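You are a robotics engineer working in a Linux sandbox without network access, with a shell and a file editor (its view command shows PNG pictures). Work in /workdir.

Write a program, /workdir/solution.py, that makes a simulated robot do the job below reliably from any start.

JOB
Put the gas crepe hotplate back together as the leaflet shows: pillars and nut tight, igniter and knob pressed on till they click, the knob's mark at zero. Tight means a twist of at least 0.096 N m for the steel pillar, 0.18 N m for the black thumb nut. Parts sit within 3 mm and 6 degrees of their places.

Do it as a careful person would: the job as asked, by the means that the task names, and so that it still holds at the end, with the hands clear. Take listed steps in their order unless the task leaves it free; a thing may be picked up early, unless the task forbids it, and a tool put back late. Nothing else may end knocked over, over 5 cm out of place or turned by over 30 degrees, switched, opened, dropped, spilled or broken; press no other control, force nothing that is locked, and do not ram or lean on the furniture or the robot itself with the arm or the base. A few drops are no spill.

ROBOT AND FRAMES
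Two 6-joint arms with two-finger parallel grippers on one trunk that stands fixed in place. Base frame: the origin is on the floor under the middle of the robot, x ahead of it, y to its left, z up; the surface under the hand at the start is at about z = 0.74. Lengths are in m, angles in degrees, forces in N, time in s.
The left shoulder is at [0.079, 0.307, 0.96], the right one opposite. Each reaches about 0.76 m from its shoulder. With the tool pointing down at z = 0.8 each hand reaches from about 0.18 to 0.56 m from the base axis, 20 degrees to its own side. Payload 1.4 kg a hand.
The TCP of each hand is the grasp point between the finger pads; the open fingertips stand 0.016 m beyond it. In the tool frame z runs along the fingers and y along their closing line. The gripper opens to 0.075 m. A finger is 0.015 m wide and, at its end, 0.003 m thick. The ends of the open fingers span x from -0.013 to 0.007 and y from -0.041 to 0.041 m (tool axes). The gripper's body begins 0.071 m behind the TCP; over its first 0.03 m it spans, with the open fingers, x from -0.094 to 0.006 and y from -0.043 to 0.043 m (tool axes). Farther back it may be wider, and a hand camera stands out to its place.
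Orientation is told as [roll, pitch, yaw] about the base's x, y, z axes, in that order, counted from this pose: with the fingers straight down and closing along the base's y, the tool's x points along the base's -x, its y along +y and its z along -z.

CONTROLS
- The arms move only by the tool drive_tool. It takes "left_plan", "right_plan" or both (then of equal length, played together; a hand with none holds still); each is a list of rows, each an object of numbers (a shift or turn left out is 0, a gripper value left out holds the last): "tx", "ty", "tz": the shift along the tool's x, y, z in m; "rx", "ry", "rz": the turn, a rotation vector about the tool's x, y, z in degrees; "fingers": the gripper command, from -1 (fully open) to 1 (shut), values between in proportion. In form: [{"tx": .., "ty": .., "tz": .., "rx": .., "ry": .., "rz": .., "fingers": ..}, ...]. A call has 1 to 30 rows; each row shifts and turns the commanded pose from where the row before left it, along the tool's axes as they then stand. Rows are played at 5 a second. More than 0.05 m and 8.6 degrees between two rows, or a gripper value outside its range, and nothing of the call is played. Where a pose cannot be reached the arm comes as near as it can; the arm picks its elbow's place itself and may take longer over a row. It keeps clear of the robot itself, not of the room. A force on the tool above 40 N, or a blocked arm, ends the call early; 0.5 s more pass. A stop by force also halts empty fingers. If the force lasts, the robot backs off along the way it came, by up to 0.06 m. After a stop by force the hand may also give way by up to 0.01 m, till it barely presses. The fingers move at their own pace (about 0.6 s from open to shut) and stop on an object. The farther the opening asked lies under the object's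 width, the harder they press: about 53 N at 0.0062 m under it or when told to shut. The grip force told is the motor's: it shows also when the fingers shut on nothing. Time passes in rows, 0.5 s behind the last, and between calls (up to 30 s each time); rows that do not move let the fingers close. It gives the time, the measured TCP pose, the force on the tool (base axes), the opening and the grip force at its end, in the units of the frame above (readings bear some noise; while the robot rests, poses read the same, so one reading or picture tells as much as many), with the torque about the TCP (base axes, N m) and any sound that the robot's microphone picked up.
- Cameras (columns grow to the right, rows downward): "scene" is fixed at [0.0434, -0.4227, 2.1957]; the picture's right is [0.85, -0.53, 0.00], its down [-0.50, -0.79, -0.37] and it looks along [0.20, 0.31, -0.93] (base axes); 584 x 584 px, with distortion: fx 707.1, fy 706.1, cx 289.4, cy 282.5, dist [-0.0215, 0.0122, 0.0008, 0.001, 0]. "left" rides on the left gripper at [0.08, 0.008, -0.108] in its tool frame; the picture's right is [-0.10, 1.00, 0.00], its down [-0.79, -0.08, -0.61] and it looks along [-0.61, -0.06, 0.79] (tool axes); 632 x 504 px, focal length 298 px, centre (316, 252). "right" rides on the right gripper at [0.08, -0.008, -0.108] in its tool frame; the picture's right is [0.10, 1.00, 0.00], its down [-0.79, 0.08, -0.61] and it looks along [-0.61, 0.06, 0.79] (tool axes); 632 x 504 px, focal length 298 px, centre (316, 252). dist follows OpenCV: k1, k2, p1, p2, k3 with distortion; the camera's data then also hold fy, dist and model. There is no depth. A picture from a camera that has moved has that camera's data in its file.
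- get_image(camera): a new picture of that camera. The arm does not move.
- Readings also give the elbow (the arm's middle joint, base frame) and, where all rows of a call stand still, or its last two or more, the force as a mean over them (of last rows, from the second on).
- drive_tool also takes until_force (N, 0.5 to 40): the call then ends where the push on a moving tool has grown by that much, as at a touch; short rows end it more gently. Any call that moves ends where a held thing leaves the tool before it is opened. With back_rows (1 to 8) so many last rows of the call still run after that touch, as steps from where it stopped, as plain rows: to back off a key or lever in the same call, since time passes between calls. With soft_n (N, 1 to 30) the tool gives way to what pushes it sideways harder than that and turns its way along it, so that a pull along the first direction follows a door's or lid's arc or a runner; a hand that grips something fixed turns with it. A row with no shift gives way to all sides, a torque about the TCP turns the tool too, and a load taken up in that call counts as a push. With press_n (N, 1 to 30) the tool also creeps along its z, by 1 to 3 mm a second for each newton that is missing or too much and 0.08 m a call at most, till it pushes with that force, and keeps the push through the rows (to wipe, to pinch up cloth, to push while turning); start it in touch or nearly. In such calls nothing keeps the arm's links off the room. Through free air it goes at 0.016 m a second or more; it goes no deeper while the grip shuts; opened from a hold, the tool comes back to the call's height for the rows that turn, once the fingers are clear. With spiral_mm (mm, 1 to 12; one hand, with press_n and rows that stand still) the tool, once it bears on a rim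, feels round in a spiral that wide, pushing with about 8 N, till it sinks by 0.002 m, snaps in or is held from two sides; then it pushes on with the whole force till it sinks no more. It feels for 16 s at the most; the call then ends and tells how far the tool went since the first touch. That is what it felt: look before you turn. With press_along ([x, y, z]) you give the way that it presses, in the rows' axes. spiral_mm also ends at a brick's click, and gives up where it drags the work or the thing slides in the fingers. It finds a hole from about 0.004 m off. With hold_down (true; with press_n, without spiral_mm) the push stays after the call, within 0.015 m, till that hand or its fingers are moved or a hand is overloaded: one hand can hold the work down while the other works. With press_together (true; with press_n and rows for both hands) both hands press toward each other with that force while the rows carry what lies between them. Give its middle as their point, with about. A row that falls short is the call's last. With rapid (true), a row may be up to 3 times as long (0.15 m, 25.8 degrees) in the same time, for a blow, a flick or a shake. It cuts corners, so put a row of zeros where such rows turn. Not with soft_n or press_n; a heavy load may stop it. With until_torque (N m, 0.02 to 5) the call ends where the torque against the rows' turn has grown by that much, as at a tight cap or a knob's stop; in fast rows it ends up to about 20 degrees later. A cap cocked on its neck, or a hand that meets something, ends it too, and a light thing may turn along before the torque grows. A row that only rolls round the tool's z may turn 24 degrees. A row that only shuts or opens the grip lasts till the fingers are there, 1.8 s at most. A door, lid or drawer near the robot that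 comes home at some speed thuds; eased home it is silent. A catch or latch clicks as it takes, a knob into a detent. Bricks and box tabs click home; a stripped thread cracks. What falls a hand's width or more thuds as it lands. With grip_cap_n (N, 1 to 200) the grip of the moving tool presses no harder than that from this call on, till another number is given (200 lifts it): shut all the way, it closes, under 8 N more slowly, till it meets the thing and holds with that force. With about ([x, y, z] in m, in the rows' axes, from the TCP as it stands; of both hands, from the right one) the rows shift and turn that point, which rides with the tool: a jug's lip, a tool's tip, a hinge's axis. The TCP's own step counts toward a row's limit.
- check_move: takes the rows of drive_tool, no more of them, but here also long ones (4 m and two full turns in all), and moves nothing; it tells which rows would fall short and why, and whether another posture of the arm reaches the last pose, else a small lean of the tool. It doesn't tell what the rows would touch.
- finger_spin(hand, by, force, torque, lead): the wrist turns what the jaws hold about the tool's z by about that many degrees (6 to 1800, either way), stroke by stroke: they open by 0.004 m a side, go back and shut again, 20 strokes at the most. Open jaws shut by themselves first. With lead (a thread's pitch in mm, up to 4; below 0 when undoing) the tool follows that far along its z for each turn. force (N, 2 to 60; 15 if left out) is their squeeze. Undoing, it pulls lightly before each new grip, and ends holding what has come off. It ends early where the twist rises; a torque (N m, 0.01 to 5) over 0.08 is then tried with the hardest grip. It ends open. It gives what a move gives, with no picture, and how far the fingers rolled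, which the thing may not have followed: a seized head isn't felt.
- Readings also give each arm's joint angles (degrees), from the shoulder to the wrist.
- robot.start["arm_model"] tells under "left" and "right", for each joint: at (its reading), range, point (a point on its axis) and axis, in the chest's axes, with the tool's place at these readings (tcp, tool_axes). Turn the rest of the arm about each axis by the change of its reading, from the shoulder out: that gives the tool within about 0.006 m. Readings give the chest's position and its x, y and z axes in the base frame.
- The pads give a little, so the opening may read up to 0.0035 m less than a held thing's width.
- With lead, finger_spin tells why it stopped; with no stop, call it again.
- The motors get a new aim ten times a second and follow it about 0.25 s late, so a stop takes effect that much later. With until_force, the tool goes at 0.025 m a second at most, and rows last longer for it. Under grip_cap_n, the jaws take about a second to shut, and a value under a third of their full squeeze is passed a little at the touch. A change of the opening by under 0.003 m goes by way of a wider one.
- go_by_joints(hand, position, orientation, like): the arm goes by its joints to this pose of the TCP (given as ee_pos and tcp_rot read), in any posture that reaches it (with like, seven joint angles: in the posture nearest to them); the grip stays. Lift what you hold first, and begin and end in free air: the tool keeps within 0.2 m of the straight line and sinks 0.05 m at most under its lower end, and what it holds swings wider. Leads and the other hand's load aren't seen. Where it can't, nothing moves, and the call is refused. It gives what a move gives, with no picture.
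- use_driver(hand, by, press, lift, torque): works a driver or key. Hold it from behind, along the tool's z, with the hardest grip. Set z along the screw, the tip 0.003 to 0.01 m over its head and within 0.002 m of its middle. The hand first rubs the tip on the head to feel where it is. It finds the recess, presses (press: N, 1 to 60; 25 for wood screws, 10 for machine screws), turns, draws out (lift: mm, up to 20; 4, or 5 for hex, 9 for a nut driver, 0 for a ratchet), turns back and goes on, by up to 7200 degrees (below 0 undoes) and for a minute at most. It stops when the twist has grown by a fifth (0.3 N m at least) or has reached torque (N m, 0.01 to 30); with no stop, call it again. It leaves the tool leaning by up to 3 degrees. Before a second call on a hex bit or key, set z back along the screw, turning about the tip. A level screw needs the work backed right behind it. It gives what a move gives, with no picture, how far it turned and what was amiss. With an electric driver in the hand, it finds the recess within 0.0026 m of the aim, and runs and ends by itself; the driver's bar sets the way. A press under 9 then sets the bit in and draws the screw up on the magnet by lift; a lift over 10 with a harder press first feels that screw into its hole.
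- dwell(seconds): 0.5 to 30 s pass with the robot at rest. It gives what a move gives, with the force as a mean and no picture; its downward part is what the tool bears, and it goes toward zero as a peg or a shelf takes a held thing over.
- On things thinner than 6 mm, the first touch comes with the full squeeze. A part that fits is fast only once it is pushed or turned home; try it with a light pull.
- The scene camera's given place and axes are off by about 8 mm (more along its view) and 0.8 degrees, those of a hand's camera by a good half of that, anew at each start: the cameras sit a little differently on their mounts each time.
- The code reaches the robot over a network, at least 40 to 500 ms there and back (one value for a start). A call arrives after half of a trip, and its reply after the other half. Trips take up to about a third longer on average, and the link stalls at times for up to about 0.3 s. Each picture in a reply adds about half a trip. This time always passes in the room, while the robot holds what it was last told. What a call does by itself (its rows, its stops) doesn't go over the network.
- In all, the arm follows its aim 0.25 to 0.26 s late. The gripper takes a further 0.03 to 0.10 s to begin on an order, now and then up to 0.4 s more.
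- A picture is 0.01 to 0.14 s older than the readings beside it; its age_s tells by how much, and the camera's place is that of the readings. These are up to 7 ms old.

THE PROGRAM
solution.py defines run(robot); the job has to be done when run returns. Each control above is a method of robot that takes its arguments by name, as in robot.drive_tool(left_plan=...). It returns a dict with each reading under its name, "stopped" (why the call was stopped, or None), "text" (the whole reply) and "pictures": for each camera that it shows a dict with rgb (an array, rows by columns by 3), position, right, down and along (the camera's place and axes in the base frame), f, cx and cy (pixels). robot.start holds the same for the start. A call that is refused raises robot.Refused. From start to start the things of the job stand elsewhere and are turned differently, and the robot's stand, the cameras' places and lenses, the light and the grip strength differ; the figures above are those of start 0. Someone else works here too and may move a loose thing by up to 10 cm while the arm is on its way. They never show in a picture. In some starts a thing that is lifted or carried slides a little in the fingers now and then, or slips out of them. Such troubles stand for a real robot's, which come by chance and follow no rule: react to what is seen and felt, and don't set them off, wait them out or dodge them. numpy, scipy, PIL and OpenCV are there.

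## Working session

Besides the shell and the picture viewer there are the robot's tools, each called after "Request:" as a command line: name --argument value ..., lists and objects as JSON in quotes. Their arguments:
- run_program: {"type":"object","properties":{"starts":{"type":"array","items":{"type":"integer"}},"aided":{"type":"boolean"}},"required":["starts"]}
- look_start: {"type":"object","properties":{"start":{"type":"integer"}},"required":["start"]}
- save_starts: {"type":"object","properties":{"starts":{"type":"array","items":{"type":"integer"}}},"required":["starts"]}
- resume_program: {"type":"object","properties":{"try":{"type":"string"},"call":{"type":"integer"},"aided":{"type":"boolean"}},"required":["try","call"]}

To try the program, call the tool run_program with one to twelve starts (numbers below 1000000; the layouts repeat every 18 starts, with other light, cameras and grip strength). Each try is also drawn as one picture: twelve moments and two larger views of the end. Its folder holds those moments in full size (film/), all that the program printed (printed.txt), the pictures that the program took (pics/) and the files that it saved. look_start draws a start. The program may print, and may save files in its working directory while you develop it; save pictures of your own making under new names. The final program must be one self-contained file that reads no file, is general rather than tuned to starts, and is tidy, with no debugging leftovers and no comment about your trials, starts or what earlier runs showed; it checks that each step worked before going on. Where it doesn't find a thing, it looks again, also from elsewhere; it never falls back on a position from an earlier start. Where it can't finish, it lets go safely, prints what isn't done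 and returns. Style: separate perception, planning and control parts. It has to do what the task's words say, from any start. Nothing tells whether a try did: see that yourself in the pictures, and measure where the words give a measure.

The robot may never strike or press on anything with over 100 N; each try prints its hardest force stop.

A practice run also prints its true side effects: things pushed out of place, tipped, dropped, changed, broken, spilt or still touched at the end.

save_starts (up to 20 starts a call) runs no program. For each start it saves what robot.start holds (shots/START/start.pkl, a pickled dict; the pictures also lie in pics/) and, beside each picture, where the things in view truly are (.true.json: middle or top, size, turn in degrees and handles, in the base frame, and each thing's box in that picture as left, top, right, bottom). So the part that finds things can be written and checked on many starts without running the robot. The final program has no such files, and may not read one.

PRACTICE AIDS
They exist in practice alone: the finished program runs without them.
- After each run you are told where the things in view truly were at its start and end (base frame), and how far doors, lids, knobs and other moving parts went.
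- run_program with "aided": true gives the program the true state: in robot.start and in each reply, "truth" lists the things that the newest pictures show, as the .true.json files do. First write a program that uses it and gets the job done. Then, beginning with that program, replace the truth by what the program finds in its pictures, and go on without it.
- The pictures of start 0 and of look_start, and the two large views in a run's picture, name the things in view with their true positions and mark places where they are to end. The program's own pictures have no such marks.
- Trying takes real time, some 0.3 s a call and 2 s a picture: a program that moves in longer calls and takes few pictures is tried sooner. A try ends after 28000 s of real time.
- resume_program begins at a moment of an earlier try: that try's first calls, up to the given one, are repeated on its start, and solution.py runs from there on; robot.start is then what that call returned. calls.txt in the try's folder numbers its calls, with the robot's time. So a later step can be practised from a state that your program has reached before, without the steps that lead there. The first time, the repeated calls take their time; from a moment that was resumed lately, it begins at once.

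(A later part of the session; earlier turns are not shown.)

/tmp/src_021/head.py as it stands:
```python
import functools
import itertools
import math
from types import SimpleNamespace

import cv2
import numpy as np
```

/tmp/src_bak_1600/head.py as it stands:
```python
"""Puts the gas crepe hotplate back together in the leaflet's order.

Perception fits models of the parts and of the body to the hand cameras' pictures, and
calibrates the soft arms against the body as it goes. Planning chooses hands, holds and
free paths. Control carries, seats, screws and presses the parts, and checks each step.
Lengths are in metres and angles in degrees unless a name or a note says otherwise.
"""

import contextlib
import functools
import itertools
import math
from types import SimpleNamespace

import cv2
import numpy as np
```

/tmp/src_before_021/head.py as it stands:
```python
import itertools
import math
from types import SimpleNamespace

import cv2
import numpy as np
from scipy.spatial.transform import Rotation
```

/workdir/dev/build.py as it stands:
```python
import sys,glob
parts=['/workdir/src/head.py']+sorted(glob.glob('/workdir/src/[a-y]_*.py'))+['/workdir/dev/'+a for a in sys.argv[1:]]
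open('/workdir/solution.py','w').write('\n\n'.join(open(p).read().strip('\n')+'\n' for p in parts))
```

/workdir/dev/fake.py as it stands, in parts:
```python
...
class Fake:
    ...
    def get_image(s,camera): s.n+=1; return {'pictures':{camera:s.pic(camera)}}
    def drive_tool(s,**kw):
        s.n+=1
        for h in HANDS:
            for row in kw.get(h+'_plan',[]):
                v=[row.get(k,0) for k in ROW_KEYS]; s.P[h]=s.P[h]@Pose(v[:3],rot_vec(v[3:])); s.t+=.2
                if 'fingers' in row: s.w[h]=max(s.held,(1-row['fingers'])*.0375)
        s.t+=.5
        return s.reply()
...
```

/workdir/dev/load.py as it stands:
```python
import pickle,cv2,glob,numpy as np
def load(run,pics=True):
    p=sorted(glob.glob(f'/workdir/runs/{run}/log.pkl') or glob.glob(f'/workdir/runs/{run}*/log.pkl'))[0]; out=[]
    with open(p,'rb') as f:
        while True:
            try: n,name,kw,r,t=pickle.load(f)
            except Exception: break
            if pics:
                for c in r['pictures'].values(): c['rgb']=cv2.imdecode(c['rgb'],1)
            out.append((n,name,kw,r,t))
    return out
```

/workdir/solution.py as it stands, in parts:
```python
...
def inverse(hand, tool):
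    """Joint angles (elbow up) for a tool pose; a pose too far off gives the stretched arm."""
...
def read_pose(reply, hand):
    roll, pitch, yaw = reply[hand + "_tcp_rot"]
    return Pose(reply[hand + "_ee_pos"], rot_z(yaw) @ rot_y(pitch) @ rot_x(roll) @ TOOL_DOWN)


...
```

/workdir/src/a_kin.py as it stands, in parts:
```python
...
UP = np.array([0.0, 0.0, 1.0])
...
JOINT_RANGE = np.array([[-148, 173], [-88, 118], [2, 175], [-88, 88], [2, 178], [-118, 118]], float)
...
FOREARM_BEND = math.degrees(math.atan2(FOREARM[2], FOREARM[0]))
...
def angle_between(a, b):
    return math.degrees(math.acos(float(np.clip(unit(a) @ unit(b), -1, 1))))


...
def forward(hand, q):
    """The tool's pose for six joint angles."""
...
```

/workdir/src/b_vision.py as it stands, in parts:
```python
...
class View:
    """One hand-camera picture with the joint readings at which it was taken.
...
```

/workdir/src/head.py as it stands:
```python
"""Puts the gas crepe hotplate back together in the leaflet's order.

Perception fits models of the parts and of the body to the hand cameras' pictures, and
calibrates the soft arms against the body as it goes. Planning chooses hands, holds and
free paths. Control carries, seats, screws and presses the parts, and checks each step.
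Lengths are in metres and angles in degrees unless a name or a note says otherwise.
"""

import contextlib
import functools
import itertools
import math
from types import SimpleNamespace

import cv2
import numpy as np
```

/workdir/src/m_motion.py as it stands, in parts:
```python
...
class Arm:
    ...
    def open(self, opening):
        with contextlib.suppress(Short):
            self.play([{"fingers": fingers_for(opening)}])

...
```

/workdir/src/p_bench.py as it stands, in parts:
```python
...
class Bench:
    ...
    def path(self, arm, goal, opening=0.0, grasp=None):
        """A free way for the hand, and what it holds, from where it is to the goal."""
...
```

```bash
cd /workdir; cat src/l_plan.py
```

```text
# ======================================================================================
# Planning: holds, and the legs by which a part gets to its seat
# ======================================================================================

YAWS = np.arange(0, 360, 10)
STAGING_COST, DRAG_COST, TROUBLE_COST = 2.5, 10.0, 3.0
STROKE_REACH, BODY_SHIFT = 0.705, 0.041
SHIELD_FLARE, LYING_ROOM = 8.0, 0.033

# For each kind: the width between the pads, the height of the fingertips over its foot, and the grip force.
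GRIPS = {PILLAR: (0.018, 0.040, 42), IGNITER: (0.016, 0.031, 30), SLEEVE: (0.025, 0.005, 35), NUT: (0.027, 0.0065, 40),
         CAP: (0.0255, 0.004, 35), KNOB: (0.035, 0.006, 35), BURNER: (0.0355, 0.0118, 200), SHIELD: (0.005, 0.006, 200),
         PLATE: (0.005, None, 200), POST: (0.012, 0.022, 200), NOZZLE: (0.024, 0.004, 15)}

# For each kind, over its seat: the top of its peg, and a height that it gets under only by going on.
FITS = {PILLAR: (0.010, 0.0065), IGNITER: (0.012, 0.006), SHIELD: (0.054, 0.009), SLEEVE: (0.0505, 0.004), BURNER: (0.0305, 0.004),
        NUT: (0.012, 0.008), CAP: (0.009, 0.004), PLATE: (0.007, 0.007), KNOB: (0.012, 0.006)}


class Hold:
    """A way to hold a part: the tool's pose in the part's frame, before a turn about the part's axis.

    A hold that drags has the shut fingers lying on the part's top."""

    def __init__(self, kind, tool, cost=0.0, drags=False):
        self.kind, self.tool, self.cost, self.drags = kind, tool, cost, drags
        self.width, _, self.force = GRIPS[kind]
        self.opening = 0.0 if drags else self.width + (0.014 if kind in (SHIELD, PLATE) else 0.012)

    def at(self, pose, yaw):
        return pose @ Pose(R=rot_z(yaw)) @ self.tool

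    @property
    def blindness(self):
        """The cost of seeing a small part from the side, where its distance is hard to tell, or a tall one end on."""
        slant = angle_between(self.tool.R @ -MOUNT["left"].p, -UP)
        end_on = max(18 - slant, 0) * (self.kind in (PILLAR, IGNITER))
        return (max(slant - 64, end_on) / 7.5) ** 2 if isinstance(self.kind, Turned) else 0.0

    def way_out(self, pose, yaw):
        """The direction in which the open fingers come off the part."""
        return pose.R @ rot_z(yaw) @ HANDLES[0].R[:, 2] if self.kind is PLATE else UP


def pinch(point, lean, pad):
    """The leaning tool that has a point (x, z) of its pads at this point."""
    R = tool_axes(0, lean)
    return Pose(point - R @ [pad[0], 0.0, pad[1]], R)


def holds_of(kind):
    height = GRIPS[kind][1]
    if kind in (PILLAR, IGNITER):
        leans = (-120, -110, -100, -90, -55, -50, -45, -40, -20, -10, 0, 10, 20, 30, 37, 44, 50, 55, 60, 65, 70, 90, 100, 110, 120)
        tips = np.interp(np.abs(leans), (70, 90, 100, 120), (0.016, 0.012, 0.012, 0.015))
        return [Hold(kind, pinch(UP * (height + 0.012 * (60 < lean < 80)), lean, (-0.003, tip))) for lean, tip in zip(leans, tips)]
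    if kind is POST:
        return [Hold(kind, pinch(UP * height, lean, (-0.003, 0.008))) for lean in (30, 37, 44, 50, 55)]
    if kind is PLATE:
        return [Hold(kind, HANDLES[0] @ Pose(R=rot_z(turn)) @ pinch(np.array([HANDLE_LEG, 0, -0.031]), lean, (-0.002, 0.0165)),
                     abs(lean - 20) / 30) for turn in (0, 180) for lean in (5, 15, 25, 35, 45)]
    corners = [(lean, (-0.003 + 0.007 * np.clip(lean / 30, -1, 1), 0.017)) for lean in (-38, -30, -20, -10, 0, 10, 20, 30, 37, 44, 50, 54)]
    if kind is SHIELD:
        walls = [Pose([0.0, side * 0.077, height], rot_x(-side * SHIELD_FLARE)) for side in (-1, 1)]
        return [Hold(kind, wall @ pinch(np.zeros(3), lean, pad)) for lean, pad in corners for wall in walls]
    across = [pinch(UP * kind.height / 2, lean, (-0.003, 0.012)) for lean in (-105, -90, 90, 105) if kind in (SLEEVE, NUT, CAP, KNOB)]
    upended = [kind.end_for_end @ pinch(np.array([-0.003, 0.0, height]), lean, (0.004, 0.017)) for lean in (37, 44, 50) if kind in TWO_ENDED]
    aside = [Hold(kind, pinch(UP * (height + 0.004), lean, (-0.010, 0.016)), 1.0) for lean in (12, 14, 16) if kind is KNOB]
    return [Hold(kind, tool) for tool in [pinch(UP * height, lean, pad) for lean, pad in corners] + across + upended] + aside


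def drags_of(kind):
    """The shut fingers, hooked over the far edge of a part's top or into its bore: this reaches farther than any pinch."""
    edge, top = (HUB_RADIUS, HUB_TOP) if kind is BURNER else (kind.profile[-1][0], kind.height)
    hooks = [(edge, 0.007, 0.0), (edge, 0.003, 4.0)] + [(0.006, 0.0, 12.0)] * (kind in (SLEEVE, BURNER))
    holds = []
    for (far, overhang, cost), lean, roll in itertools.product(hooks, (42, 48, 53, 57, 60, 63, 65), (-90, 90)):
        R = tool_axes(0, lean) @ rot_z(roll)
        underside = [-0.003, -math.copysign(0.0037, R[2, 1]), 0.016 - overhang / math.sin(math.radians(lean))]
        holds.append(Hold(kind, Pose([far, 0.0, top] - R @ underside, R), cost, drags=True))
    return holds


HOLDS = {kind: holds_of(kind) for kind in GRIPS}
DRAGS = {kind: drags_of(kind) for kind in (SLEEVE, BURNER, NUT, CAP, KNOB)}


def tool_costs(linkage, tools, balls, space, rises=(0.0, 0.02, 0.045), lift=0.015):
    """How awkward it is to bring the tool down to each pose, the last lift of the way straight; infinite where it cannot be done.

    An elbow that is nearly straight is dear, because the motors then sense forces that are not there."""
    leans = np.array([angle_between(tool.R[:, 2], -UP) for tool in tools])
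    margins = np.array([linkage.margin(linkage.joints(tool)) if lean < 72 else 0 for tool, lean in zip(tools, leans)])
    costs, good = np.full(len(tools), math.inf), np.nonzero(margins > 1.5)[0]
    if len(good):
        tools = [tools[k] for k in good]
        lifted = np.array([linkage.joints(tool.raised(lift)) for tool in tools])
        margins = np.minimum(margins[good], [linkage.margin(q) for q in lifted])
        bends = np.minimum(lifted[:, 2], [linkage.joints(tool)[2] for tool in tools])
        gap, floor = (np.reshape(gaps, (len(good), -1)).min(1) for gaps in space.gaps(balls, [t.raised(z) for t in tools for z in rises]))
        low = np.array([space.table + 0.008 - (tool.apply(HAND_BALLS[:, :3])[:, 2] - HAND_BALLS[:, 3]).min() for tool in tools])
        own = own_gaps(linkage.hand, balls, tools)
        terms = [leans[good] / 35, (14 - margins) / 9, (LEAST_BEND + 3 - bends) / 3, (0.008 - gap) / 0.004, low / 0.004, (0.012 - own) / 0.008]
        total = np.sum(np.maximum(terms, 0) ** 2, 0) + [TROUBLE_COST * space.troubles(linkage.hand, tool) for tool in tools]
        costs[good] = np.where((gap > 0.001) & (floor > 0.0012) & (margins > 0.8) & (own > -0.004), total, math.inf)
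    return costs


def levelled(pose):
    """The pose of a lying round part, rolled so that its y axis is level."""
    y = unit(np.cross(UP, pose.R[:, 2]))
    return Pose(pose.p, np.c_[np.cross(y, pose.R[:, 2]), y, pose.R[:, 2]]) if pose.lies else pose


def hold_costs(linkage, holds, pose, space, lift=0.015):
    """The cost of each hold, at each yaw, on a part with this pose."""
    kind, costs = holds[0].kind, np.full((len(holds), len(YAWS)), math.inf)
    step = 180 if pose.lies or kind in (PLATE, NOZZLE) else 60 if kind is BURNER and not holds[0].drags else 10
    if length((pose.p - arm_base(linkage.hand))[:2]) < 0.77 + kind.radius:
        for row, hold in enumerate(holds):
            tools = [hold.at(pose, yaw) for yaw in YAWS[::step // 10]]
            balls = gripper_balls(hold.opening, None if hold.drags or kind is POST else hold.width)
            costs[row, ::step // 10] = hold.cost + tool_costs(linkage, tools, balls, space, lift=lift)
    return costs


class Leg:
    """One carry of a part by one hand, to its seat or to a stop on the table."""

    def __init__(self, hand, thing, hold, yaw, goal, cost):
        self.hand, self.thing, self.hold, self.yaw, self.goal, self.cost, self.final = hand, thing, hold, yaw, goal, cost, False


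def steps_of(thing):
    """How many of the yaws it takes till a part looks the same again; a fallen knob's mark is not known."""
    return max(1, thing.kind.repeat // 10) if thing.pose.tilt < 45 else 1


def best_leg(hand, thing, goal, first, second):
    """The leg by the cheapest hold that suits the tables of costs at both of its ends."""
    period = steps_of(thing)
    first, second = (costs.reshape(len(costs), -1, period) for costs in (first, second))
    total = first.min(1) + second.min(1)
    row, offset = np.unravel_index(np.argmin(total), total.shape)
    pick, place = (YAWS[np.argmin(costs[row, :, offset]) * period + offset] for costs in (first, second))
    return Leg(hand, thing, HOLDS[thing.kind][row], pick, goal @ Pose(R=rot_z(place - pick)), total[row, offset])


def free_spots(radius, space, border, hands, count):
    """Places on the table, well apart, where a part can be left between two legs."""
    points = np.array([(x, y, space.table) for x in np.arange(0.26, 0.72, 0.02) for y in np.arange(-0.7, 0.7, 0.02)])
    room = np.min([thing.distance(points + UP * 0.004) for thing in space.things], 0) - radius
    room = np.minimum(room, [depth_within(border, point) - radius for point in points])
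    reach = np.max([np.linalg.norm((points - arm_base(hand))[:, :2], axis=1) for hand in hands], 0)
    worth = np.where((room > 0.012) & (reach < 0.68), np.minimum(room, 0.06) - 0.25 * np.abs(reach - 0.45), -math.inf)
    spots = []
    while len(spots) < count and np.isfinite(worth.max()):
        spots.append(points[np.argmax(worth)])
        worth[np.linalg.norm(points - spots[-1], axis=1) < 0.05] = -math.inf
    return spots


def plan_put_down(linkage, kind, in_tool, opening, space, border):
    """A free place on the table for a held part, standing if that can be done; None if there is none."""
    standing = [Pose(spot, rot_z(yaw)) for spot in free_spots(kind.radius, space, border, [linkage.hand], 24) for yaw in YAWS]
    lying = [laid(kind, spot, yaw) @ Pose(R=rot_z(roll)) for spot in free_spots(LYING_ROOM, space, border, [linkage.hand], 4)
             for yaw in YAWS[::3] for roll in YAWS if isinstance(kind, Turned)]
    for poses in filter(None, (standing, lying)):
        costs = tool_costs(linkage, [pose @ in_tool.inv() for pose in poses], gripper_balls(opening), space)
        if np.isfinite(costs.min()):
            return poses[int(np.argmin(costs))]
    return None


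class Route:
    """The ways in which one part can get from where it is to a seat."""

    def __init__(self, linkages, thing, seat, space, border):
        thing.pose = levelled(thing.pose)
        self.linkages, self.thing, self.seat, self.space, self.border = linkages, thing, seat, space.without(thing), border
        self.picks = {hand: self.costs(hand, thing.pose) for hand in HANDS}
        self.places = {hand: self.costs(hand, seat, FITS[thing.kind][0] + 0.005) + self.sight_costs(hand) for hand in HANDS}

    def sight_costs(self, hand):
        """What each hold costs in sight at the seat.

        The plate is watched by the other hand, so its handle on that side is dearer; with the knob, the camera must stay off the plate."""
        kind, seat = self.thing.kind, self.seat
        costs = np.array([[hold.blindness] for hold in HOLDS[kind]])
        if kind not in (PLATE, KNOB):
            return costs
        tools = [[hold.at(seat, yaw) for yaw in YAWS] for hold in HOLDS[kind]]
        if kind is PLATE:
            return 6.0 * np.array([[SIDE[hand] * (tool.p - seat.p)[1] < 0 for tool in row] for row in tools])
        outward = np.array([[(seat.inv() @ tool @ MOUNT[hand]).p[0] for tool in row] for row in tools])
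        return costs + (np.maximum(0.045 - outward, 0) / 0.025) ** 2

    def costs(self, hand, pose, lift=0.015):
        return hold_costs(self.linkages[hand], HOLDS[self.thing.kind], pose, self.space, lift)

    def direct(self):
        for hand in HANDS:
            leg = best_leg(hand, self.thing, self.seat, self.picks[hand], self.places[hand])
            leg.final = True
            if self.thing.kind is KNOB and self.thing.pose.tilt > 45:
                leg.cost = math.inf
            yield leg

    def staged(self, first, second):
        """Legs that stand the part on the table, from where the second hand takes it on."""
        thing = self.thing
        for spot in free_spots(thing.kind.radius, self.space, self.border, (first, second), 8):
            stops = {hand: self.costs(hand, Pose(spot)) for hand in {first, second}}
            for steps in range(steps_of(thing)):
                there, onward = (np.roll(stops[hand], -steps, 1) for hand in (first, second))
                leg = best_leg(first, thing, Pose(spot, rot_z(10 * steps)), self.picks[first], there)
                leg.cost += STAGING_COST + best_leg(second, thing, self.seat, onward, self.places[second]).cost
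                yield leg

    def relaid(self, hand):
        """Legs that lay a fallen part on its side elsewhere, from where it can be stood up."""
        thing, kind = self.thing, self.thing.kind
        spots = free_spots(LYING_ROOM, self.space, self.border, [hand], 8)
        standing = np.min([self.costs(hand, Pose(spot)) for spot in spots] or [self.places[hand]], 0)
        for spot, turn in itertools.product(spots, range(0, 360, 30)):
            pose = laid(kind, spot, turn)
            there = self.costs(hand, pose)
            leg = best_leg(hand, thing, pose, self.picks[hand], there)
            leg.cost += 2 * STAGING_COST + best_leg(hand, thing, pose, there, standing).cost
            yield leg

    def dragged(self, hand):
        """Legs that draw a far part nearer."""
        thing, linkage, holds = self.thing, self.linkages[hand], DRAGS[self.thing.kind]
        inward = (arm_base(hand) - thing.pose.p)[:2]
        first = hold_costs(linkage, holds, thing.pose, self.space) if length(inward) > 0.68 else np.full(1, math.inf)
        for turn, way in itertools.product((0, -25, 25), (0.055, 0.03)) if np.isfinite(first.min()) else ():
            goal = thing.pose.shifted(bearing(heading(inward) + turn) * way)
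            lane = np.linspace(thing.pose.p, goal.p, 6)[1:] + UP * 0.005
            if all(other.distance(lane).min() > thing.kind.radius + 0.004 for other in self.space.things):
                total = np.max([first] + [hold_costs(linkage, holds, thing.pose.blend(goal, share), self.space) for share in (0.5, 1.0)], 0)
                total += (wrap(YAWS + thing.pose.yaw - heading(-inward) - turn) / 8) ** 2
                row, column = np.unravel_index(np.argmin(total), total.shape)
                yield Leg(hand, thing, holds[row], YAWS[column], goal, DRAG_COST + total[row, column] / 4 + abs(turn) / 20 - 20 * way)

    def first_leg(self):
        """The first leg of the cheapest way, or None."""
        thing, legs = self.thing, list(self.direct())

        def dearer_than(cost):
            return min(leg.cost for leg in legs) > cost

        for first, second in itertools.product(HANDS, HANDS):
            if dearer_than(self.picks[first].min() + self.places[second].min() + STAGING_COST + 1):
                legs += self.staged(first, second)
        if np.isfinite(min(costs.min() for costs in self.places.values())):
            for hand in HANDS:
                if thing.pose.tilt > 45 and dearer_than(self.picks[hand].min() + 2 * STAGING_COST + 6):
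                    legs += self.relaid(hand)
            if thing.pose.tilt < 45 and thing.kind in DRAGS and min(costs.min() for costs in self.picks.values()) > 6:
                legs += self.dragged(nearest_hand(thing.pose.p))
        best = min(legs, key=lambda leg: leg.cost)
        return best if np.isfinite(best.cost) else None


def plan_stroke(linkage, kind, pose, space):
    """The hold with the widest free swing about a part's axis: its worth, itself, and the yaws at which its strokes begin and end."""
    options = []
    for hold in HOLDS[kind]:
        balls = gripper_balls(hold.opening)
        costs = tool_costs(linkage, [hold.at(pose, yaw) for yaw in range(0, 360, 5)], balls, space, (0.0,), 0.005)
        free = costs < min(costs.min() + 1.6, 1e9)
        for start in np.nonzero(free & ~np.roll(free, 1))[0]:
            run = int(np.argmin(np.roll(free, -start))) - 1
            middle, half = 5 * start + 2.5 * run, min(2.5 * run, 100)
            if run > 2:
                options.append((math.log(half) - 0.25 * costs.min() - 0.06 * hold.blindness, hold, middle + half, middle - half))
    return max(options, key=lambda option: option[0], default=None)


def reach_to(point):
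    return min(length((point - arm_base(hand))[:2]) for hand in HANDS)


def plan_body_shift(linkages, body, space):
    """The leg that slides the body, by its post, so that its farthest stud can be worked on; None if there is no need or way."""
    stud = max(((body @ seat).p for seat in SEATS[PILLAR]), key=reach_to)
    if reach_to(stud) < STROKE_REACH:
        return None
    rim = body.apply(np.concatenate([solid.corners for solid in BODY.solids[1:5]]) * [1, 1, 0] + UP * 0.01)
    others = [thing for thing in space.things if thing.kind is not BODY]
    shifts = [bearing(a) * BODY_SHIFT * share for a in range(130, 231, 5) for share in (1.0, 0.85, 0.7)]
    post = Thing(POST, body.raised(PAN_FLOOR))
    post.seat = Pose(UP * PAN_FLOOR)
    for shift in sorted(shifts, key=lambda shift: reach_to(stud + shift)):
        if all(other.distance(rim + shift * share).min() > 0.005 for other in others for share in (0.5, 0.75, 1.0)):
            hand = nearest_hand(stud + shift)
            costs = hold_costs(linkages[hand], HOLDS[POST], post.pose, space) + np.abs(wrap(YAWS + body.yaw - heading(-shift))) / 20
            row, column = np.unravel_index(np.argmin(costs), costs.shape)
            if np.isfinite(costs[row, column]):
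                return Leg(hand, post, HOLDS[POST][row], YAWS[column], post.pose.shifted(shift), costs[row, column])
    return None


def plan_burner_turn(linkages, burner, turn, space):
    """The leg that turns the seated burner by so many degrees, held across one of its nozzles; None if there is no way."""
    legs = []
    for hand, point in itertools.product(HANDS, NOZZLES):
        spoke = Pose(point, rot_z(heading(point)))
        nozzle, goal = Thing(NOZZLE, burner.pose @ spoke), burner.pose @ Pose(R=rot_z(turn)) @ spoke
        nozzle.seat = burner.seat @ spoke
        costs = sum(hold_costs(linkages[hand], HOLDS[NOZZLE], pose, space.without(burner)) for pose in (nozzle.pose, goal))
        row, column = np.unravel_index(np.argmin(costs), costs.shape)
        legs.append(Leg(hand, nozzle, HOLDS[NOZZLE][row], YAWS[column], goal, costs[row, column]))
    return min((leg for leg in legs if np.isfinite(leg.cost)), key=lambda leg: leg.cost, default=None)


class Hunt:
    """Where a hidden peg may be, given the covariance (square mm) of the aim and the places at which a part did not go on."""

    OFFSETS = np.array([(x, y, 0.0) for x in np.arange(-7, 7.1, 0.4) for y in np.arange(-7, 7.1, 0.4)]) / 1000

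    def __init__(self, covariance):
        offsets = self.OFFSETS[:, :2] * 1000
        self.belief = (1 + (offsets @ np.linalg.inv(covariance) * offsets).sum(1) / 3) ** -2.5

    def nearness(self, offset):
        return np.exp(-(np.linalg.norm(self.OFFSETS - offset, axis=1) / 0.0011) ** 3)

    def next_after(self, miss):
        self.belief *= 1 - 0.85 * self.nearness(miss)
        return max(self.OFFSETS, key=lambda offset: self.belief @ self.nearness(offset))
```

```bash
cd /workdir; sed -n 118,230p src/a_kin.py; cat src/k_space.py
```

```text
    @property
    def lies(self):
        return 45 < self.tilt < 135


def arm_base(hand):
    return np.array([0.06, 0.3 * SIDE[hand], 0.96])


def outward(hand, point):
    """The level direction from an arm's base to a point."""
    return unit((point - arm_base(hand)) * [1, 1, 0])


def leaned_out(hand, pose, deg):
    """The pose, turned about its origin so that what is above it comes nearer to the arm's base."""
    return pose.turned(rot_vec(np.cross(outward(hand, pose.p), UP) * deg), pose.p)


def nearest_hand(point):
    return "left" if point[1] > 0 else "right"


def forward(hand, q):
    """The tool's pose for six joint angles."""
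    s = SIDE[hand]
    swivel = rot_z(-s * q[0])
    elbow = arm_base(hand) + swivel[:, 0] * 0.02 + swivel @ rot_y(q[1])[:, 2] * UPPER_ARM
    knuckle = elbow + swivel @ rot_y(q[1] + q[2] - 90) @ FOREARM
    pitched = swivel @ rot_y(q[1] + q[2] + q[3] - 180)
    R = pitched @ rot_x(s * (q[4] - 90)) @ rot_z(s * q[5]) @ TOOL_DOWN
    return Pose(knuckle - pitched[:, 2] * WRIST_LINK + R @ WRIST_TO_TCP, R)


def inverse(hand, tool):
    """Joint angles (elbow up) for a tool pose; a pose too far off gives the stretched arm."""
    s = SIDE[hand]
    w = tool.p - tool.R @ WRIST_TO_TCP - arm_base(hand)
    swivel = heading(w)
    M = rot_z(-swivel) @ tool.R @ TOOL_DOWN
    pitch = math.degrees(math.atan2(M[0, 2], M[2, 2]))
    lean = -math.degrees(math.asin(float(np.clip(M[1, 2], -1, 1))))
    roll = math.degrees(math.atan2(M[1, 0], M[1, 1]))
    ahead = math.hypot(w[0], w[1]) - 0.02 + WRIST_LINK * math.sin(math.radians(pitch))
    above = w[2] + WRIST_LINK * math.cos(math.radians(pitch))
    c = (ahead ** 2 + above ** 2 - UPPER_ARM ** 2 - FOREARM_LENGTH ** 2) / (2 * UPPER_ARM * FOREARM_LENGTH)
    c = min(1.0, max(-1.0, c))
    bend = math.acos(c)
    q2 = math.degrees(math.atan2(ahead, above)
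                      - math.atan2(FOREARM_LENGTH * math.sin(bend), UPPER_ARM + FOREARM_LENGTH * c))
    q3 = math.degrees(bend) + FOREARM_BEND
    return np.array([-s * swivel, q2, q3, pitch + 180 - q2 - q3, 90 + s * lean, s * roll])


class Linkage:
    """An arm's true kinematics, between its joint readings and the tool's real pose.

    The errors are six joint offsets, and the shift (mm) and tilt (degrees) of the arm's footing.
    The drift is what a picture has shown of the remaining error at the present place."""

    TIP = Pose([0.0006, 0.0, 0.0018])

    def __init__(self, hand, errors, drift=Pose()):
        self.hand, self.offsets = hand, errors[:6]
        tilted = Pose().turned(rot_vec([errors[8], errors[9] - 0.8, 0]), arm_base(hand))
        self.footing = drift @ tilted.shifted([0.002 + errors[6] / 1000, errors[7] / 1000, 0])
        self.unfooting, self.untip = self.footing.inv(), self.TIP.inv()

    def deviation(self, q):
        """True minus read angles: the offsets and the sag under the arm's own weight."""
        upper, fore, lean, side, roll = np.radians([q[1], q[1] + q[2] - FOREARM_BEND, 180 - q[1] - q[2] - q[3], q[4] - 90, q[5]])
        wrist = math.sin(lean) - 0.1 * math.cos(lean) * math.cos(roll)
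        return self.offsets + [0, 0.2 + 0.34 * (math.sin(upper) + 0.6 * math.sin(fore) + 0.17 * math.sin(lean)), 0.18,
                               0.58 * wrist + 0.15 * math.tanh(12 * wrist), -0.38 * math.cos(lean) * math.sin(side), 0]

    def pose(self, q):
        return self.footing @ forward(self.hand, q + self.deviation(q)) @ self.TIP

    def joints(self, pose):
        q = inverse(self.hand, self.unfooting @ pose @ self.untip)
        return q - self.deviation(q - self.offsets)

    def limits(self, q):
        """The least and the greatest readings. The wrist's offset brings its stop nearer, the more so the straighter the elbow is."""
        early = max(self.offsets[3], 0.0) * np.interp(q[2], (30, 48, 80), (2.8, 1.9, 0.7))
        return JOINT_RANGE[:, 0], JOINT_RANGE[:, 1] - [0, 0, 0, early, 0, 0]

    def clamped(self, q):
        low, high = self.limits(q)
        return np.clip(q, low + 0.8, high - 0.8)

    def margin(self, q):
        """Degrees left to the nearest joint limit or to the stretched elbow."""
        low, high = self.limits(q)
        return float(min((q - low).min(), (high - q).min(), (q[2] - FOREARM_BEND - 8) / 2))


def read_pose(reply, hand):
    roll, pitch, yaw = reply[hand + "_tcp_rot"]
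    return Pose(reply[hand + "_ee_pos"], rot_z(yaw) @ rot_y(pitch) @ rot_x(roll) @ TOOL_DOWN)


def tool_axes(yaw, lean=0.0):
    """Axes of a tool whose fingers lean by so many degrees from straight down toward the heading yaw."""
    return rot_z(yaw) @ rot_y(-lean) @ TOOL_DOWN

# ======================================================================================
# Planning: free space, paths and places to look from
# ======================================================================================

FAR, OWN_MARGIN, LEAST_BEND = 0.03, 0.02, 34.0
SIGHT_LINE = np.array([-math.sin(math.radians(20)), 0.0, math.cos(math.radians(20))])


def finger_balls():
    """Balls (x, y, z, radius) that fill one finger, y counted from its pad."""
    balls = []
    for z, rear, thickness in ((16, 12, 3), (9, 17, 3.6), (1, 22, 4.6), (-9, 29, 6), (-20, 36, 9.5), (-33, 45, 14), (-48, 69, 19), (-64, 88, 23)):
        r = thickness / 2
        front, back = 6 - 0.04 * z - r, r - rear
        balls += [(x, r, z, r) for x in np.linspace(back, front, 2 + int((front - back) / max(7, thickness)))]
    return np.array(balls) / 1000


def hand_balls():
    """Balls that fill the gripper's body, its rail, the camera on its bracket and the wrist."""
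    balls = [(x, y, z, 18) for x in (-76, -55, -33, -12) for y in (-25, 0, 25) for z in (-89, -115, -140)]
    balls += [(x, y, -84, 13) for x in (-70, -45, -20, 0) for y in (-52, 52)]
    balls += [(x, y, z, 12) for x, z in ((83, -112), (70, -126)) for y in (-18, -6, 6, 18)]
    balls += [(48, 0, -135, 14), (24, 0, -140, 16), (-44, 0, -170, 40), (-44, 0, -215, 40)]
    return np.array(balls) / 1000


FINGER_BALLS, HAND_BALLS = finger_balls(), hand_balls()


def gripper_balls(opening, shut=None):
    """Balls that fill a hand, and the room that the broad parts of its fingers take once they are shut to a width."""
    finger = FINGER_BALLS + [0, opening / 2, 0, 0]
    if shut is not None:
        finger = np.r_[finger, FINGER_BALLS[FINGER_BALLS[:, 2] < 0] + [0, shut / 2, 0, 0]]
    return np.concatenate([finger, finger * [1, -1, 1, 1], HAND_BALLS])


def load_balls(kind, in_tool):
    """Balls round a held thing, in the tool's frame."""
    if isinstance(kind, Turned):
        points, radius = np.outer(np.linspace(0.005, kind.height - 0.005, 5), UP), kind.radius
    else:
        points, radius = np.array([bearing(a) * r * kind.radius for a in range(0, 360, 12) for r in (0.3, 0.6, 0.95)]), 0.008
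    return np.c_[in_tool.apply(points), np.full(len(points), radius)]


def rest_pose(hand):
    yaw = 40 * SIDE[hand]
    return Pose(arm_base(hand) + bearing(yaw) * 0.24 + UP * 0.02, tool_axes(yaw))


# What each hand can meet of the robot itself: the deck, the upper arms, and the other hand at rest.
DECK = Block(*DECK_CORNERS)
OWN_PARTS = {hand: [DECK, Drum(0.1, 0.96, 1.3, rest_pose(OTHER[hand]).p)] + [Drum(0.06, 0.86, 1.3, arm_base(side)) for side in HANDS]
             for hand in HANDS}


def own_gaps(hand, balls, poses):
    """For each pose, how far these balls are outside the margin that the robot keeps from itself."""
    points = np.array([pose.apply(balls[:, :3]) for pose in poses])
    gaps, near = np.full(len(poses), FAR), points[..., 0].min(1) < 0.4
    if near.any():
        gaps[near] = (np.min([solid.distance(points[near]) for solid in OWN_PARTS[hand]], 0) - balls[:, 3]).min(1) - OWN_MARGIN
    return gaps


def hand_guards(hand, tool):
    """Upright drums round a hand at this pose and round its forearm, as obstacles for the other hand."""
    wrist = tool.apply([-0.044, 0.0, -0.2])
    drums = [(tool.p, 0.035), (tool.apply([-0.045, 0.0, -0.1]), 0.085), (tool.apply([0.07, 0.0, -0.115]), 0.05),
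             (wrist, 0.08), (0.6 * wrist + 0.4 * arm_base(hand), 0.08)]
    return [Thing(Kind("hand", [Drum(radius, 0.0, 0.45)]), Pose(point - UP * 0.6 * radius)) for point, radius in drums]


class Space:
    """The table and the things on it, as obstacles, and the hands' poses that have met with trouble."""

    def __init__(self, table, things, shunned=()):
        self.table, self.things, self.shunned = table, list(things), shunned

    def without(self, *things):
        return Space(self.table, [t for t in self.things if t not in things], self.shunned)

    def troubles(self, hand, pose):
        return sum(who == hand and length(other.p - pose.p) < 0.1 and np.trace(other.R.T @ pose.R) > 2.85 for who, other in self.shunned)

    def gaps(self, balls, poses):
        """For each pose, the least gap of these balls to the things, and that to the table."""
        points = np.array([pose.apply(balls[:, :3]) for pose in poses])
        radii = np.broadcast_to(balls[:, 3], points.shape[:2])
        gaps, above = np.full(radii.shape, FAR), points[..., 2] - radii - self.table
        for thing in self.things:
            if thing.pose.tilt < 45:
                near = ((above < thing.pose.p[2] - self.table + thing.kind.height + thing.kind.radius * thing.pose.tilt / 57 + FAR)
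                        & (np.hypot(*np.moveaxis(points[..., :2] - thing.pose.p[:2], -1, 0)) - radii < thing.kind.radius + FAR))
            else:
                near = np.linalg.norm(points - thing.middle, axis=-1) - radii < thing.kind.height + FAR
            if near.any():
                gaps[near] = np.minimum(gaps[near], thing.distance(points[near]) - radii[near])
        return gaps.min(1), above.min(1)

    def clearance(self, balls, poses):
        return float(np.min(self.gaps(balls, poses)))


def within_reach(linkage, pose, anchor=None):
    """The pose, leaned as far as the wrist needs, drawn in as far as the elbow needs and pushed out from the robot's own parts.

    No more is asked of it than holds for the anchor, a pose from which it was raised."""
    hand, balls = linkage.hand, gripper_balls(0.04)
    bend = min(LEAST_BEND, linkage.joints(anchor)[2] - 0.1) if anchor else LEAST_BEND
    gap = min(0.0, own_gaps(hand, balls, [anchor])[0] - 1e-4) if anchor else 0.0
    for _ in range(150):
        q = linkage.joints(pose)
        if q[3] > linkage.limits(q)[1][3] - 0.8:
            pose = leaned_out(hand, pose, 0.25)
        elif q[2] < bend:
            pose = pose.shifted(outward(hand, pose.p) * -0.001)
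        elif own_gaps(hand, balls, [pose])[0] < gap:
            pose = pose.shifted([0.002, 0.0, 0.0])
        else:
            break
    return pose


def between(linkage, first, last):
    """Poses along the straight way in joint space."""
    a, b = linkage.clamped(linkage.joints(first)), linkage.clamped(linkage.joints(last))
    count = 2 + int(np.max(np.abs(b - a) * [1, 1, 1, 0.5, 0.5, 0.3]) / 1.5)
    return [linkage.pose(a + (b - a) * t) for t in np.linspace(0, 1, count)]


def column(linkage, pose, height, step=0.025):
    """Poses from this one up to a height, as straight as the arm allows."""
    rises = np.linspace(0, height - pose.p[2], 2 + int(max(height - pose.p[2], 0) / step))[1:]
    return [within_reach(linkage, pose.raised(rise), pose if rise < 0.04 else None) for rise in rises if rise > 0.001]


def crossings(linkage, first, last):
    """Ways from one pose to another: the straight one, then ways that swing out from the robot's chest."""
    yield [first, last]
    middle = linkage.pose(linkage.clamped((linkage.joints(first) + linkage.joints(last)) / 2))
    for out in (0.05, 0.1) if middle.p[0] < 0.35 else ():
        yield [first, middle.shifted([out, 0.0, 0.0]), last]


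def stays_clear(space, balls, poses):
    """Whether the later poses come no nearer to any thing than the first one is, or than is safe."""
    gaps = space.gaps(balls, poses)[0]
    return gaps.min() > min(gaps[0], 0.006) - 0.003


def plan_path(linkage, start, goal, space, balls, margin=0.018):
    """Up, across and down again, at the lowest height that keeps the margins; it halts at the corners. None if there is no way."""
    best, best_room = None, -math.inf
    for height in min(start.p[2], goal.p[2]) + np.arange(0, 0.3, 0.015):
        up, down = column(linkage, start, height), column(linkage, goal, height)
        if not stays_clear(space, balls, [goal] + down):
            break
        for way in crossings(linkage, ([start] + up)[-1], ([goal] + down)[-1]):
            poses = [pose for a, b in zip(way, way[1:]) for pose in between(linkage, a, b)]
            own, gap = own_gaps(linkage.hand, balls, poses), space.clearance(balls, poses)
            room = min(gap - margin, own.min() - min(own[0], own[-1], 0.0) + 0.003)
            if room > best_room and gap > 0.004:
                best, best_room = up + up[-1:] + way[1:-1] + down[-1:] + down[::-1] + [goal], room
            if room >= 0:
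                return best
    return best


def plan_look(linkage, target, distance, space, earlier=(), steep=1.0, floor=0.0, side=None):
    """A tool pose whose camera sees the target from about that distance, unlike the earlier poses, and if it can from a side."""
    hand, balls, options = linkage.hand, gripper_balls(MAX_OPENING), []
    toward, others = heading(target - arm_base(hand)), [linkage.joints(pose) for pose in earlier]
    leans, turns = (range(-40, 45, 10), range(-75, 76, 15)) if side is None else (range(-60, 45, 10), range(-105, 106, 15))
    for scale, lean, turn in itertools.product((1, 1.25, 1.55, 1.9, 2.4, 3.0), leans, turns):
        R = tool_axes(toward + turn, lean)
        pose = Pose(target - R @ (SIGHT_LINE * distance * scale + MOUNT[hand].p), R)
        q = linkage.joints(pose)
        if linkage.margin(q) > 5 and q[2] > LEAST_BEND and pose.p[2] > space.table + floor:
            likeness = max((1 - min(length((q - other) * [1, 1, 1, 1, 1, 0.6]) / 55, 1) for other in others), default=0)
            slant = ((lean + 10) / 50) ** 2 if side is None else (angle_between(-R @ SIGHT_LINE, side) / 30) ** 2
            options.append((2 * math.log(scale) + steep * slant + 0.2 * (turn / 75) ** 2 + 3 * likeness, pose))
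    for _, pose in sorted(options, key=lambda option: option[0]):
        sight = np.linspace(pose.apply(MOUNT[hand].p), target + [-0.01, 0.0, 0.0], 20)
        if (own_gaps(hand, balls, [pose])[0] > 0.005 and DECK.distance(sight).min() > 0 and space.clearance(balls, [pose]) > 0.025
                and space.clearance(balls, [pose] + column(linkage, pose, space.table + 0.2)) > 0.015):
            return pose
    return None
```

```bash
cd /workdir/dev; cat > y2.py <<'EOF'
from common import *
import json,os
for f in sorted(glob.glob('/workdir/runs/027_start229/pics/*_right.json')):
    n=int(os.path.basename(f)[:3])
    if n<470: continue
    d=json.load(open(f)); d['rgb']=np.zeros((504,632,3),np.uint8)
    v=View(d,'right',0.03); P=forward('right',v.q)
    if P.p[0]>0.66: print(n,np.round(P.p*1000),'q',np.round(v.q,1),'lean %.0f'%angle_between(P.R[:,2],-UP))
print(FOREARM_BEND,JOINT_RANGE.T)
EOF
python3 y2.py; grep -h "drag" /workdir/runs/02[3-6]*/trace.txt | cut -c1-170 | tail -70
```

```text
492 [ 777. -168.  855.] q [   4.    78.2   38.5    4.9   47.8 -113.7] lean 67
495 [ 777. -165.  818.] q [   4.2   83.4   36.1    2.5   47.8 -113.8] lean 67
574 [ 703. -169.  862.] q [10.8 66.1 39.2 28.8 87.7  1.7] lean 46
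576 [ 676. -246.  890.] q [ -0.3  59.9  43.4  38.2  62.3 -31.7] lean 46
578 [ 784. -165.  872.] q [   4.2   79.5   33.9    5.9   47.6 -113.6] lean 69
580 [ 784. -165.  871.] q [   4.1   79.5   34.     5.9   47.6 -113.6] lean 69
583 [ 781. -164.  833.] q [   4.3   82.7   35.3    2.4   48.  -113.8] lean 68
607 [ 701. -171.  877.] q [10.9 64.8 38.3 30.9 88.8  2.5] lean 46
609 [ 675. -247.  905.] q [ -0.1  58.2  43.4  39.1  63.3 -30.7] lean 46
611 [ 785. -163.  890.] q [   4.7   77.    35.     6.7   49.3 -112.6] lean 69
614 [ 783. -162.  841.] q [   4.5   82.7   34.     3.    48.  -113.4] lean 68
644 [ 704. -169.  866.] q [10.9 65.6 39.4 28.4 88.   1.7] lean 47
646 [ 678. -247.  887.] q [ -0.3  60.6  42.5  38.2  62.4 -31.8] lean 46
648 [ 784. -165.  870.] q [   4.2   79.1   34.9    5.3   47.8 -113.6] lean 69
650 [ 781. -162.  824.] q [   4.5   84.5   33.2    3.1   47.9 -113.4] lean 68
674 [ 703. -169.  872.] q [10.9 66.2 36.6 31.3 88.   2. ] lean 46
676 [ 678. -246.  896.] q [ -0.2  60.6  40.6  40.2  62.8 -31.5] lean 46
678 [ 787. -166.  885.] q [   4.2   78.6   33.2    6.7   48.2 -113. ] lean 69
680 [ 787. -165.  885.] q [   4.2   78.6   33.     6.7   48.2 -113. ] lean 69
683 [ 779. -162.  820.] q [   4.5   84.    35.     2.1   47.9 -113.3] lean 67
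685 [ 779. -162.  821.] q [   4.5   84.1   34.8    2.2   47.9 -113.3] lean 67
13.76078511179124 [[-148.  -88.    2.  -88.    2. -118.]
 [ 173.  118.  175.   88.  178.  118.]]
369 975s == copper sleeve right False drag cost 9.8 lean 57/57 [753.2 -53.9 740.7] [701.3 -72.3 740.7] 
380 999s drag from [-0.9 -0.2 -0.9 -0.  -0.  -0.1] [3.0, -0.4, 2.3] 
382 1005s drag to [-61.  -19.4 -19.8  -1.    2.5   0.1] [-51.8 -18.4   0. ] [3.1, 1.3, 0.5] 
401 1042s == copper sleeve right False drag cost 9.5 lean 53/53 [736.8 -58.8 740.7] [685.  -77.2 740.7] 
411 1069s drag from [ 1.  -1.2  2.4  0.3 -0.2 -0.1] [-9.8, -2.3, 6.7] 
413 1075s drag to [-61.4 -20.1 -19.3  -1.1   2.9  -0.1] [-51.8 -18.5   0. ] [0.0, -0.1, 0.5] 
533 1284s == copper sleeve right False drag cost 9.6 lean 52/52 [738.7 -53.8 741.4] [687.  -72.6 741.4] 
619 1393s == brass flame cap left False drag cost 9.9 lean 48/48 [723.1  66.5 739.5] [694.9  76.4 739.5] 
627 1415s drag from [-1.  -1.7  0.8  0.3 -0.1 -0.3] [5.4, -1.7, 1.4] 
629 1421s drag to [-34.8  12.9 -15.4   0.6   2.   -0.2] [-28.3  10.    0. ] [1.0, 0.2, 1.5] 
643 1451s == brass flame cap left False drag cost 9.9 lean 48/48 [725.   66.1 739.5] [696.7  76.  739.5] 
650 1469s drag from [-0.4  0.5 -0.5  0.3  0.2  0. ] [-3.1, 1.7, 2.9] 
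652 1475s drag to [-34.2  12.5 -16.5   0.8   1.9  -0.1] [-28.3  10.    0. ] [2.4, -0.5, 0.1] 
666 1504s == brass flame cap left False drag cost 9.9 lean 48/48 [725.3  66.1 739.5] [697.   76.  739.5] 
676 1530s drag from [-0.8 -0.2 -1.   0.   0.2  0.1] [-5.9, 1.2, 4.2] 
678 1536s drag to [-34.7  12.7 -16.6   0.8   2.   -0.1] [-28.3  10.    0. ] [2.3, -1.4, 1.0] 
694 1566s == brass flame cap left False drag cost 9.9 lean 48/48 [725.5  65.8 739.5] [697.2  75.7 739.5] 
702 1587s drag from [ 0.8 -0.4 -0.3 -0.1 -0.3 -0.1] [2.4, -0.8, 3.2] 
704 1592s drag to [-34.8  11.5 -16.9   0.8   1.7  -0.1] [-28.3  10.    0. ] [-6.5, 1.8, 3.2] 
723 1632s == brass flame cap left False drag cost 9.9 lean 48/48 [725.8  65.6 739.5] [697.5  75.5 739.5] 
730 1650s drag from [-2.  -1.  -0.2  0.2  0.5 -0.2] [3.8, -1.3, 2.1] 
732 1655s drag to [-34.3  12.4 -16.8   0.8   1.9   0. ] [-28.3  10.    0. ] [1.6, -1.1, 1.7] 
746 1681s == brass flame cap left False drag cost 10.0 lean 48/48 [727.1  65.  739.5] [698.8  74.9 739.5] 
753 1699s drag from [-0.8 -0.9 -0.5  0.1  0.2 -0. ] [-11.2, 4.3, 4.8] 
755 1704s drag to [-34.2  14.  -15.5   0.9   2.2   0.2] [-28.3  10.    0. ] [5.9, -2.8, 0.9] 
769 1732s == brass flame cap left False drag cost 10.0 lean 53/53 [729.6  63.1 739.5] [701.3  73.1 739.5] 
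776 1750s drag from [-0.1 -1.5  1.3 -0.1 -0.2 -0.2] [8.6, -3.7, 0.7] 
778 1756s drag to [-32.9  13.1 -15.9   0.6   1.7  -0.1] [-28.3  10.    0. ] [1.5, -0.9, 1.7] 
431 1187s == black thumb nut right False drag cost 11.4 lean 63/63 [ 774.  -169.4  742.8] [ 744.5 -174.8  742.8] 
439 1211s drag from [-0.5 -1.9 -1.4 -0.2  0.2 -0.2] [4.4, 1.1, 1.5] 
441 1218s drag to [-27.1  -7.4  -0.7  -0.3  -0.5  -0.4] [-29.5  -5.4   0. ] [2.7, 0.5, 1.6] 
454 1250s == black thumb nut right False drag cost 10.8 lean 53/53 [ 760.7 -169.7  742.8] [ 715.9 -201.7  742.8] 
463 1282s drag from [ 1.4 -0.2 -0.7 -0.  -0.6 -0.3] [-1.8, 0.9, 3.1] 
465 1288s drag to [-49.2 -34.2 -14.2  -0.7   1.6  -0.8] [-44.8 -32.    0. ] [1.4, 0.8, 1.1] 
478 1324s == black thumb nut right False drag cost 9.6 lean 48/48 [ 753.5 -170.7  743.7] [ 699.5 -180.8  743.7] 
494 1370s == black thumb nut right False drag cost 11.5 lean 53/53 [ 761.9 -169.8  744. ] [ 717.1 -201.7  744. ] 
505 1407s drag from [ 0.8 -1.2  0.1 -0.   0.  -0.2] [3.0, 0.6, 1.9] 
507 1414s drag to [-48.2 -35.2 -13.1  -0.5   1.8  -1.3] [-44.8 -31.9   0. ] [8.6, 0.1, -1.2] 
365 942s == copper sleeve right False drag cost 9.8 lean 63/63 [ 795.3 -135.1  740.9] [ 741.6 -147.1  740.9] 
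376 972s drag from [-1.  -0.7 -2.7  0.1  0.2 -0.1] [5.7, 1.0, 1.2] 
378 978s drag to [-54.7 -12.2  -3.1   0.   -0.    0.1] [-53.7 -12.    0. ] [2.0, 0.2, 1.4] 
310 779s == copper sleeve right False drag cost 9.6 lean 57/57 [ 795.8 -288.2  740.2] [ 740.9 -289.1  740.2] 
319 803s drag from [-1.6  1.6 -2.1  0.   1.   0.2] [-10.6, -1.1, 4.9] 
321 809s drag to [-54.9  -2.2  -2.9  -0.    0.2   0.1] [-55.   -0.9   0. ] [3.3, 1.0, 0.3] 
338 806s == copper sleeve right False drag cost 12.7 lean 65/65 [755.3 -56.3 740.5] [716.  -94.7 740.5] 
347 831s drag from [-1.  -0.3 -1.5 -0.3  0.3  0. ] [-1.5, -1.0, 3.5] 
349 836s drag to [-39.4 -38.6  -1.7  -0.1   0.3  -0.5] [-39.4 -38.4   0. ] [1.6, 0.9, 2.1] 
511 1328s == brass flame cap left False drag cost 11.9 lean 57/57 [725.4  65.  740.5] [697.1  75.  740.5] 
519 1352s drag from [-0.3 -0.8 -0.   0.1 -0.  -0.1] [-1.8, 0.5, 2.8] 
521 1359s drag to [-25.4   8.8   0.8  -0.3  -0.4  -0.3] [-28.3  10.    0. ] [2.8, -0.2, 2.1] 
539 1388s == brass flame cap left False drag cost 10.4 lean 48/48 [702.1  73.6 740.6] [673.8  83.5 740.6] 
548 1417s drag from [-0.1 -1.9  2.1 -0.1 -0.2 -0.2] [-4.2, 3.5, 4.0] 
550 1423s drag to [-25.6   9.1   2.3  -0.4  -0.8  -0.3] [-28.3  10.    0. ] [1.7, 0.1, 1.7] 
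371 929s == copper sleeve right False drag cost 13.2 lean 65/65 [ 798.7 -133.7  740.2] [ 745.  -145.8  740.2] 
382 954s drag from [-0.7  0.7 -3.1 -0.4  0.6 -0. ] [-11.4, -2.2, 6.7] 
386 961s drag to [-51.9 -13.   -2.3  -0.2  -0.2   0.1] [-53.7 -12.1   0. ] [3.7, 0.5, 3.4] 
500 1188s == black thumb nut right False drag cost 9.6 lean 57/57 [ 774.2 -210.3  741.8] [ 719.6 -217.2  741.8] 
508 1212s drag from [0.  0.2 0.5 0.  0.1 0.1] [-1.3, 0.3, 3.4] 
510 1218s drag to [-52.   -6.6   1.4   0.2  -0.4   0.2] [-54.6  -6.9   0. ] [1.1, -1.4, 2.3] 
293 752s == copper sleeve right False drag cost 10.7 lean 63/63 [ 797.1 -287.5  740.4] [ 742.1 -288.5  740.4] 
302 772s drag from [-2.   0.2 -1.1  0.1  0.5  0.1] [-0.7, -0.8, 3.0] 
304 778s drag to [-54.2  -0.5   0.1   0.2  -0.1  -0.1] [-55.   -0.9   0. ] [2.9, -0.6, 1.8] 
347 842s == copper sleeve right False drag cost 13.0 lean 65/65 [754.  -55.1 740.6] [714.8 -93.6 740.6] 
357 864s drag from [-0.8  0.9 -1.1 -0.1  0.1  0.2] [9.7, 3.3, -1.4] 
359 870s drag to [-39.  -38.6  -1.1  -0.2  -0.2  -0.3] [-39.3 -38.5   0. ] [2.2, 1.3, 1.8] 
```

```bash
cd /workdir; cp solution.py /tmp/final_027.py; cat > dev/probe.py <<'EOF'
np.set_printoptions(precision=1,suppress=True,linewidth=200)
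def dbg(*a,**k): pass
def run(robot):
    r=robot.start; h='right'
    def show(tag,r):
        P=read_pose(r,h); print(tag,P.p*1000,'q',inverse(h,P),'F',r[h+'_wrist_force'],'M',r[h+'_moment'],'w',r[h+'_width'],str(r['stopped'])[:60],r.get('heard',''),flush=True); return P
    P=show('start',r); print(r[h+'_joint angles'])
    aim=P
    for k in range(22):
        d=aim.R.T@np.array([0,0,-.003])
        r=robot.drive_tool(right_plan=[dict(tx=float(d[0]),ty=float(d[1]),tz=float(d[2])),{},{}])
        show('down %d'%(3*k+3),r)
        if k%4==3 or r['stopped']: robot.get_image(camera='right'); robot.get_image(camera='scene')
        if r['stopped']: break
EOF
cd dev; python3 build.py probe.py
```

```text
(no output)
```

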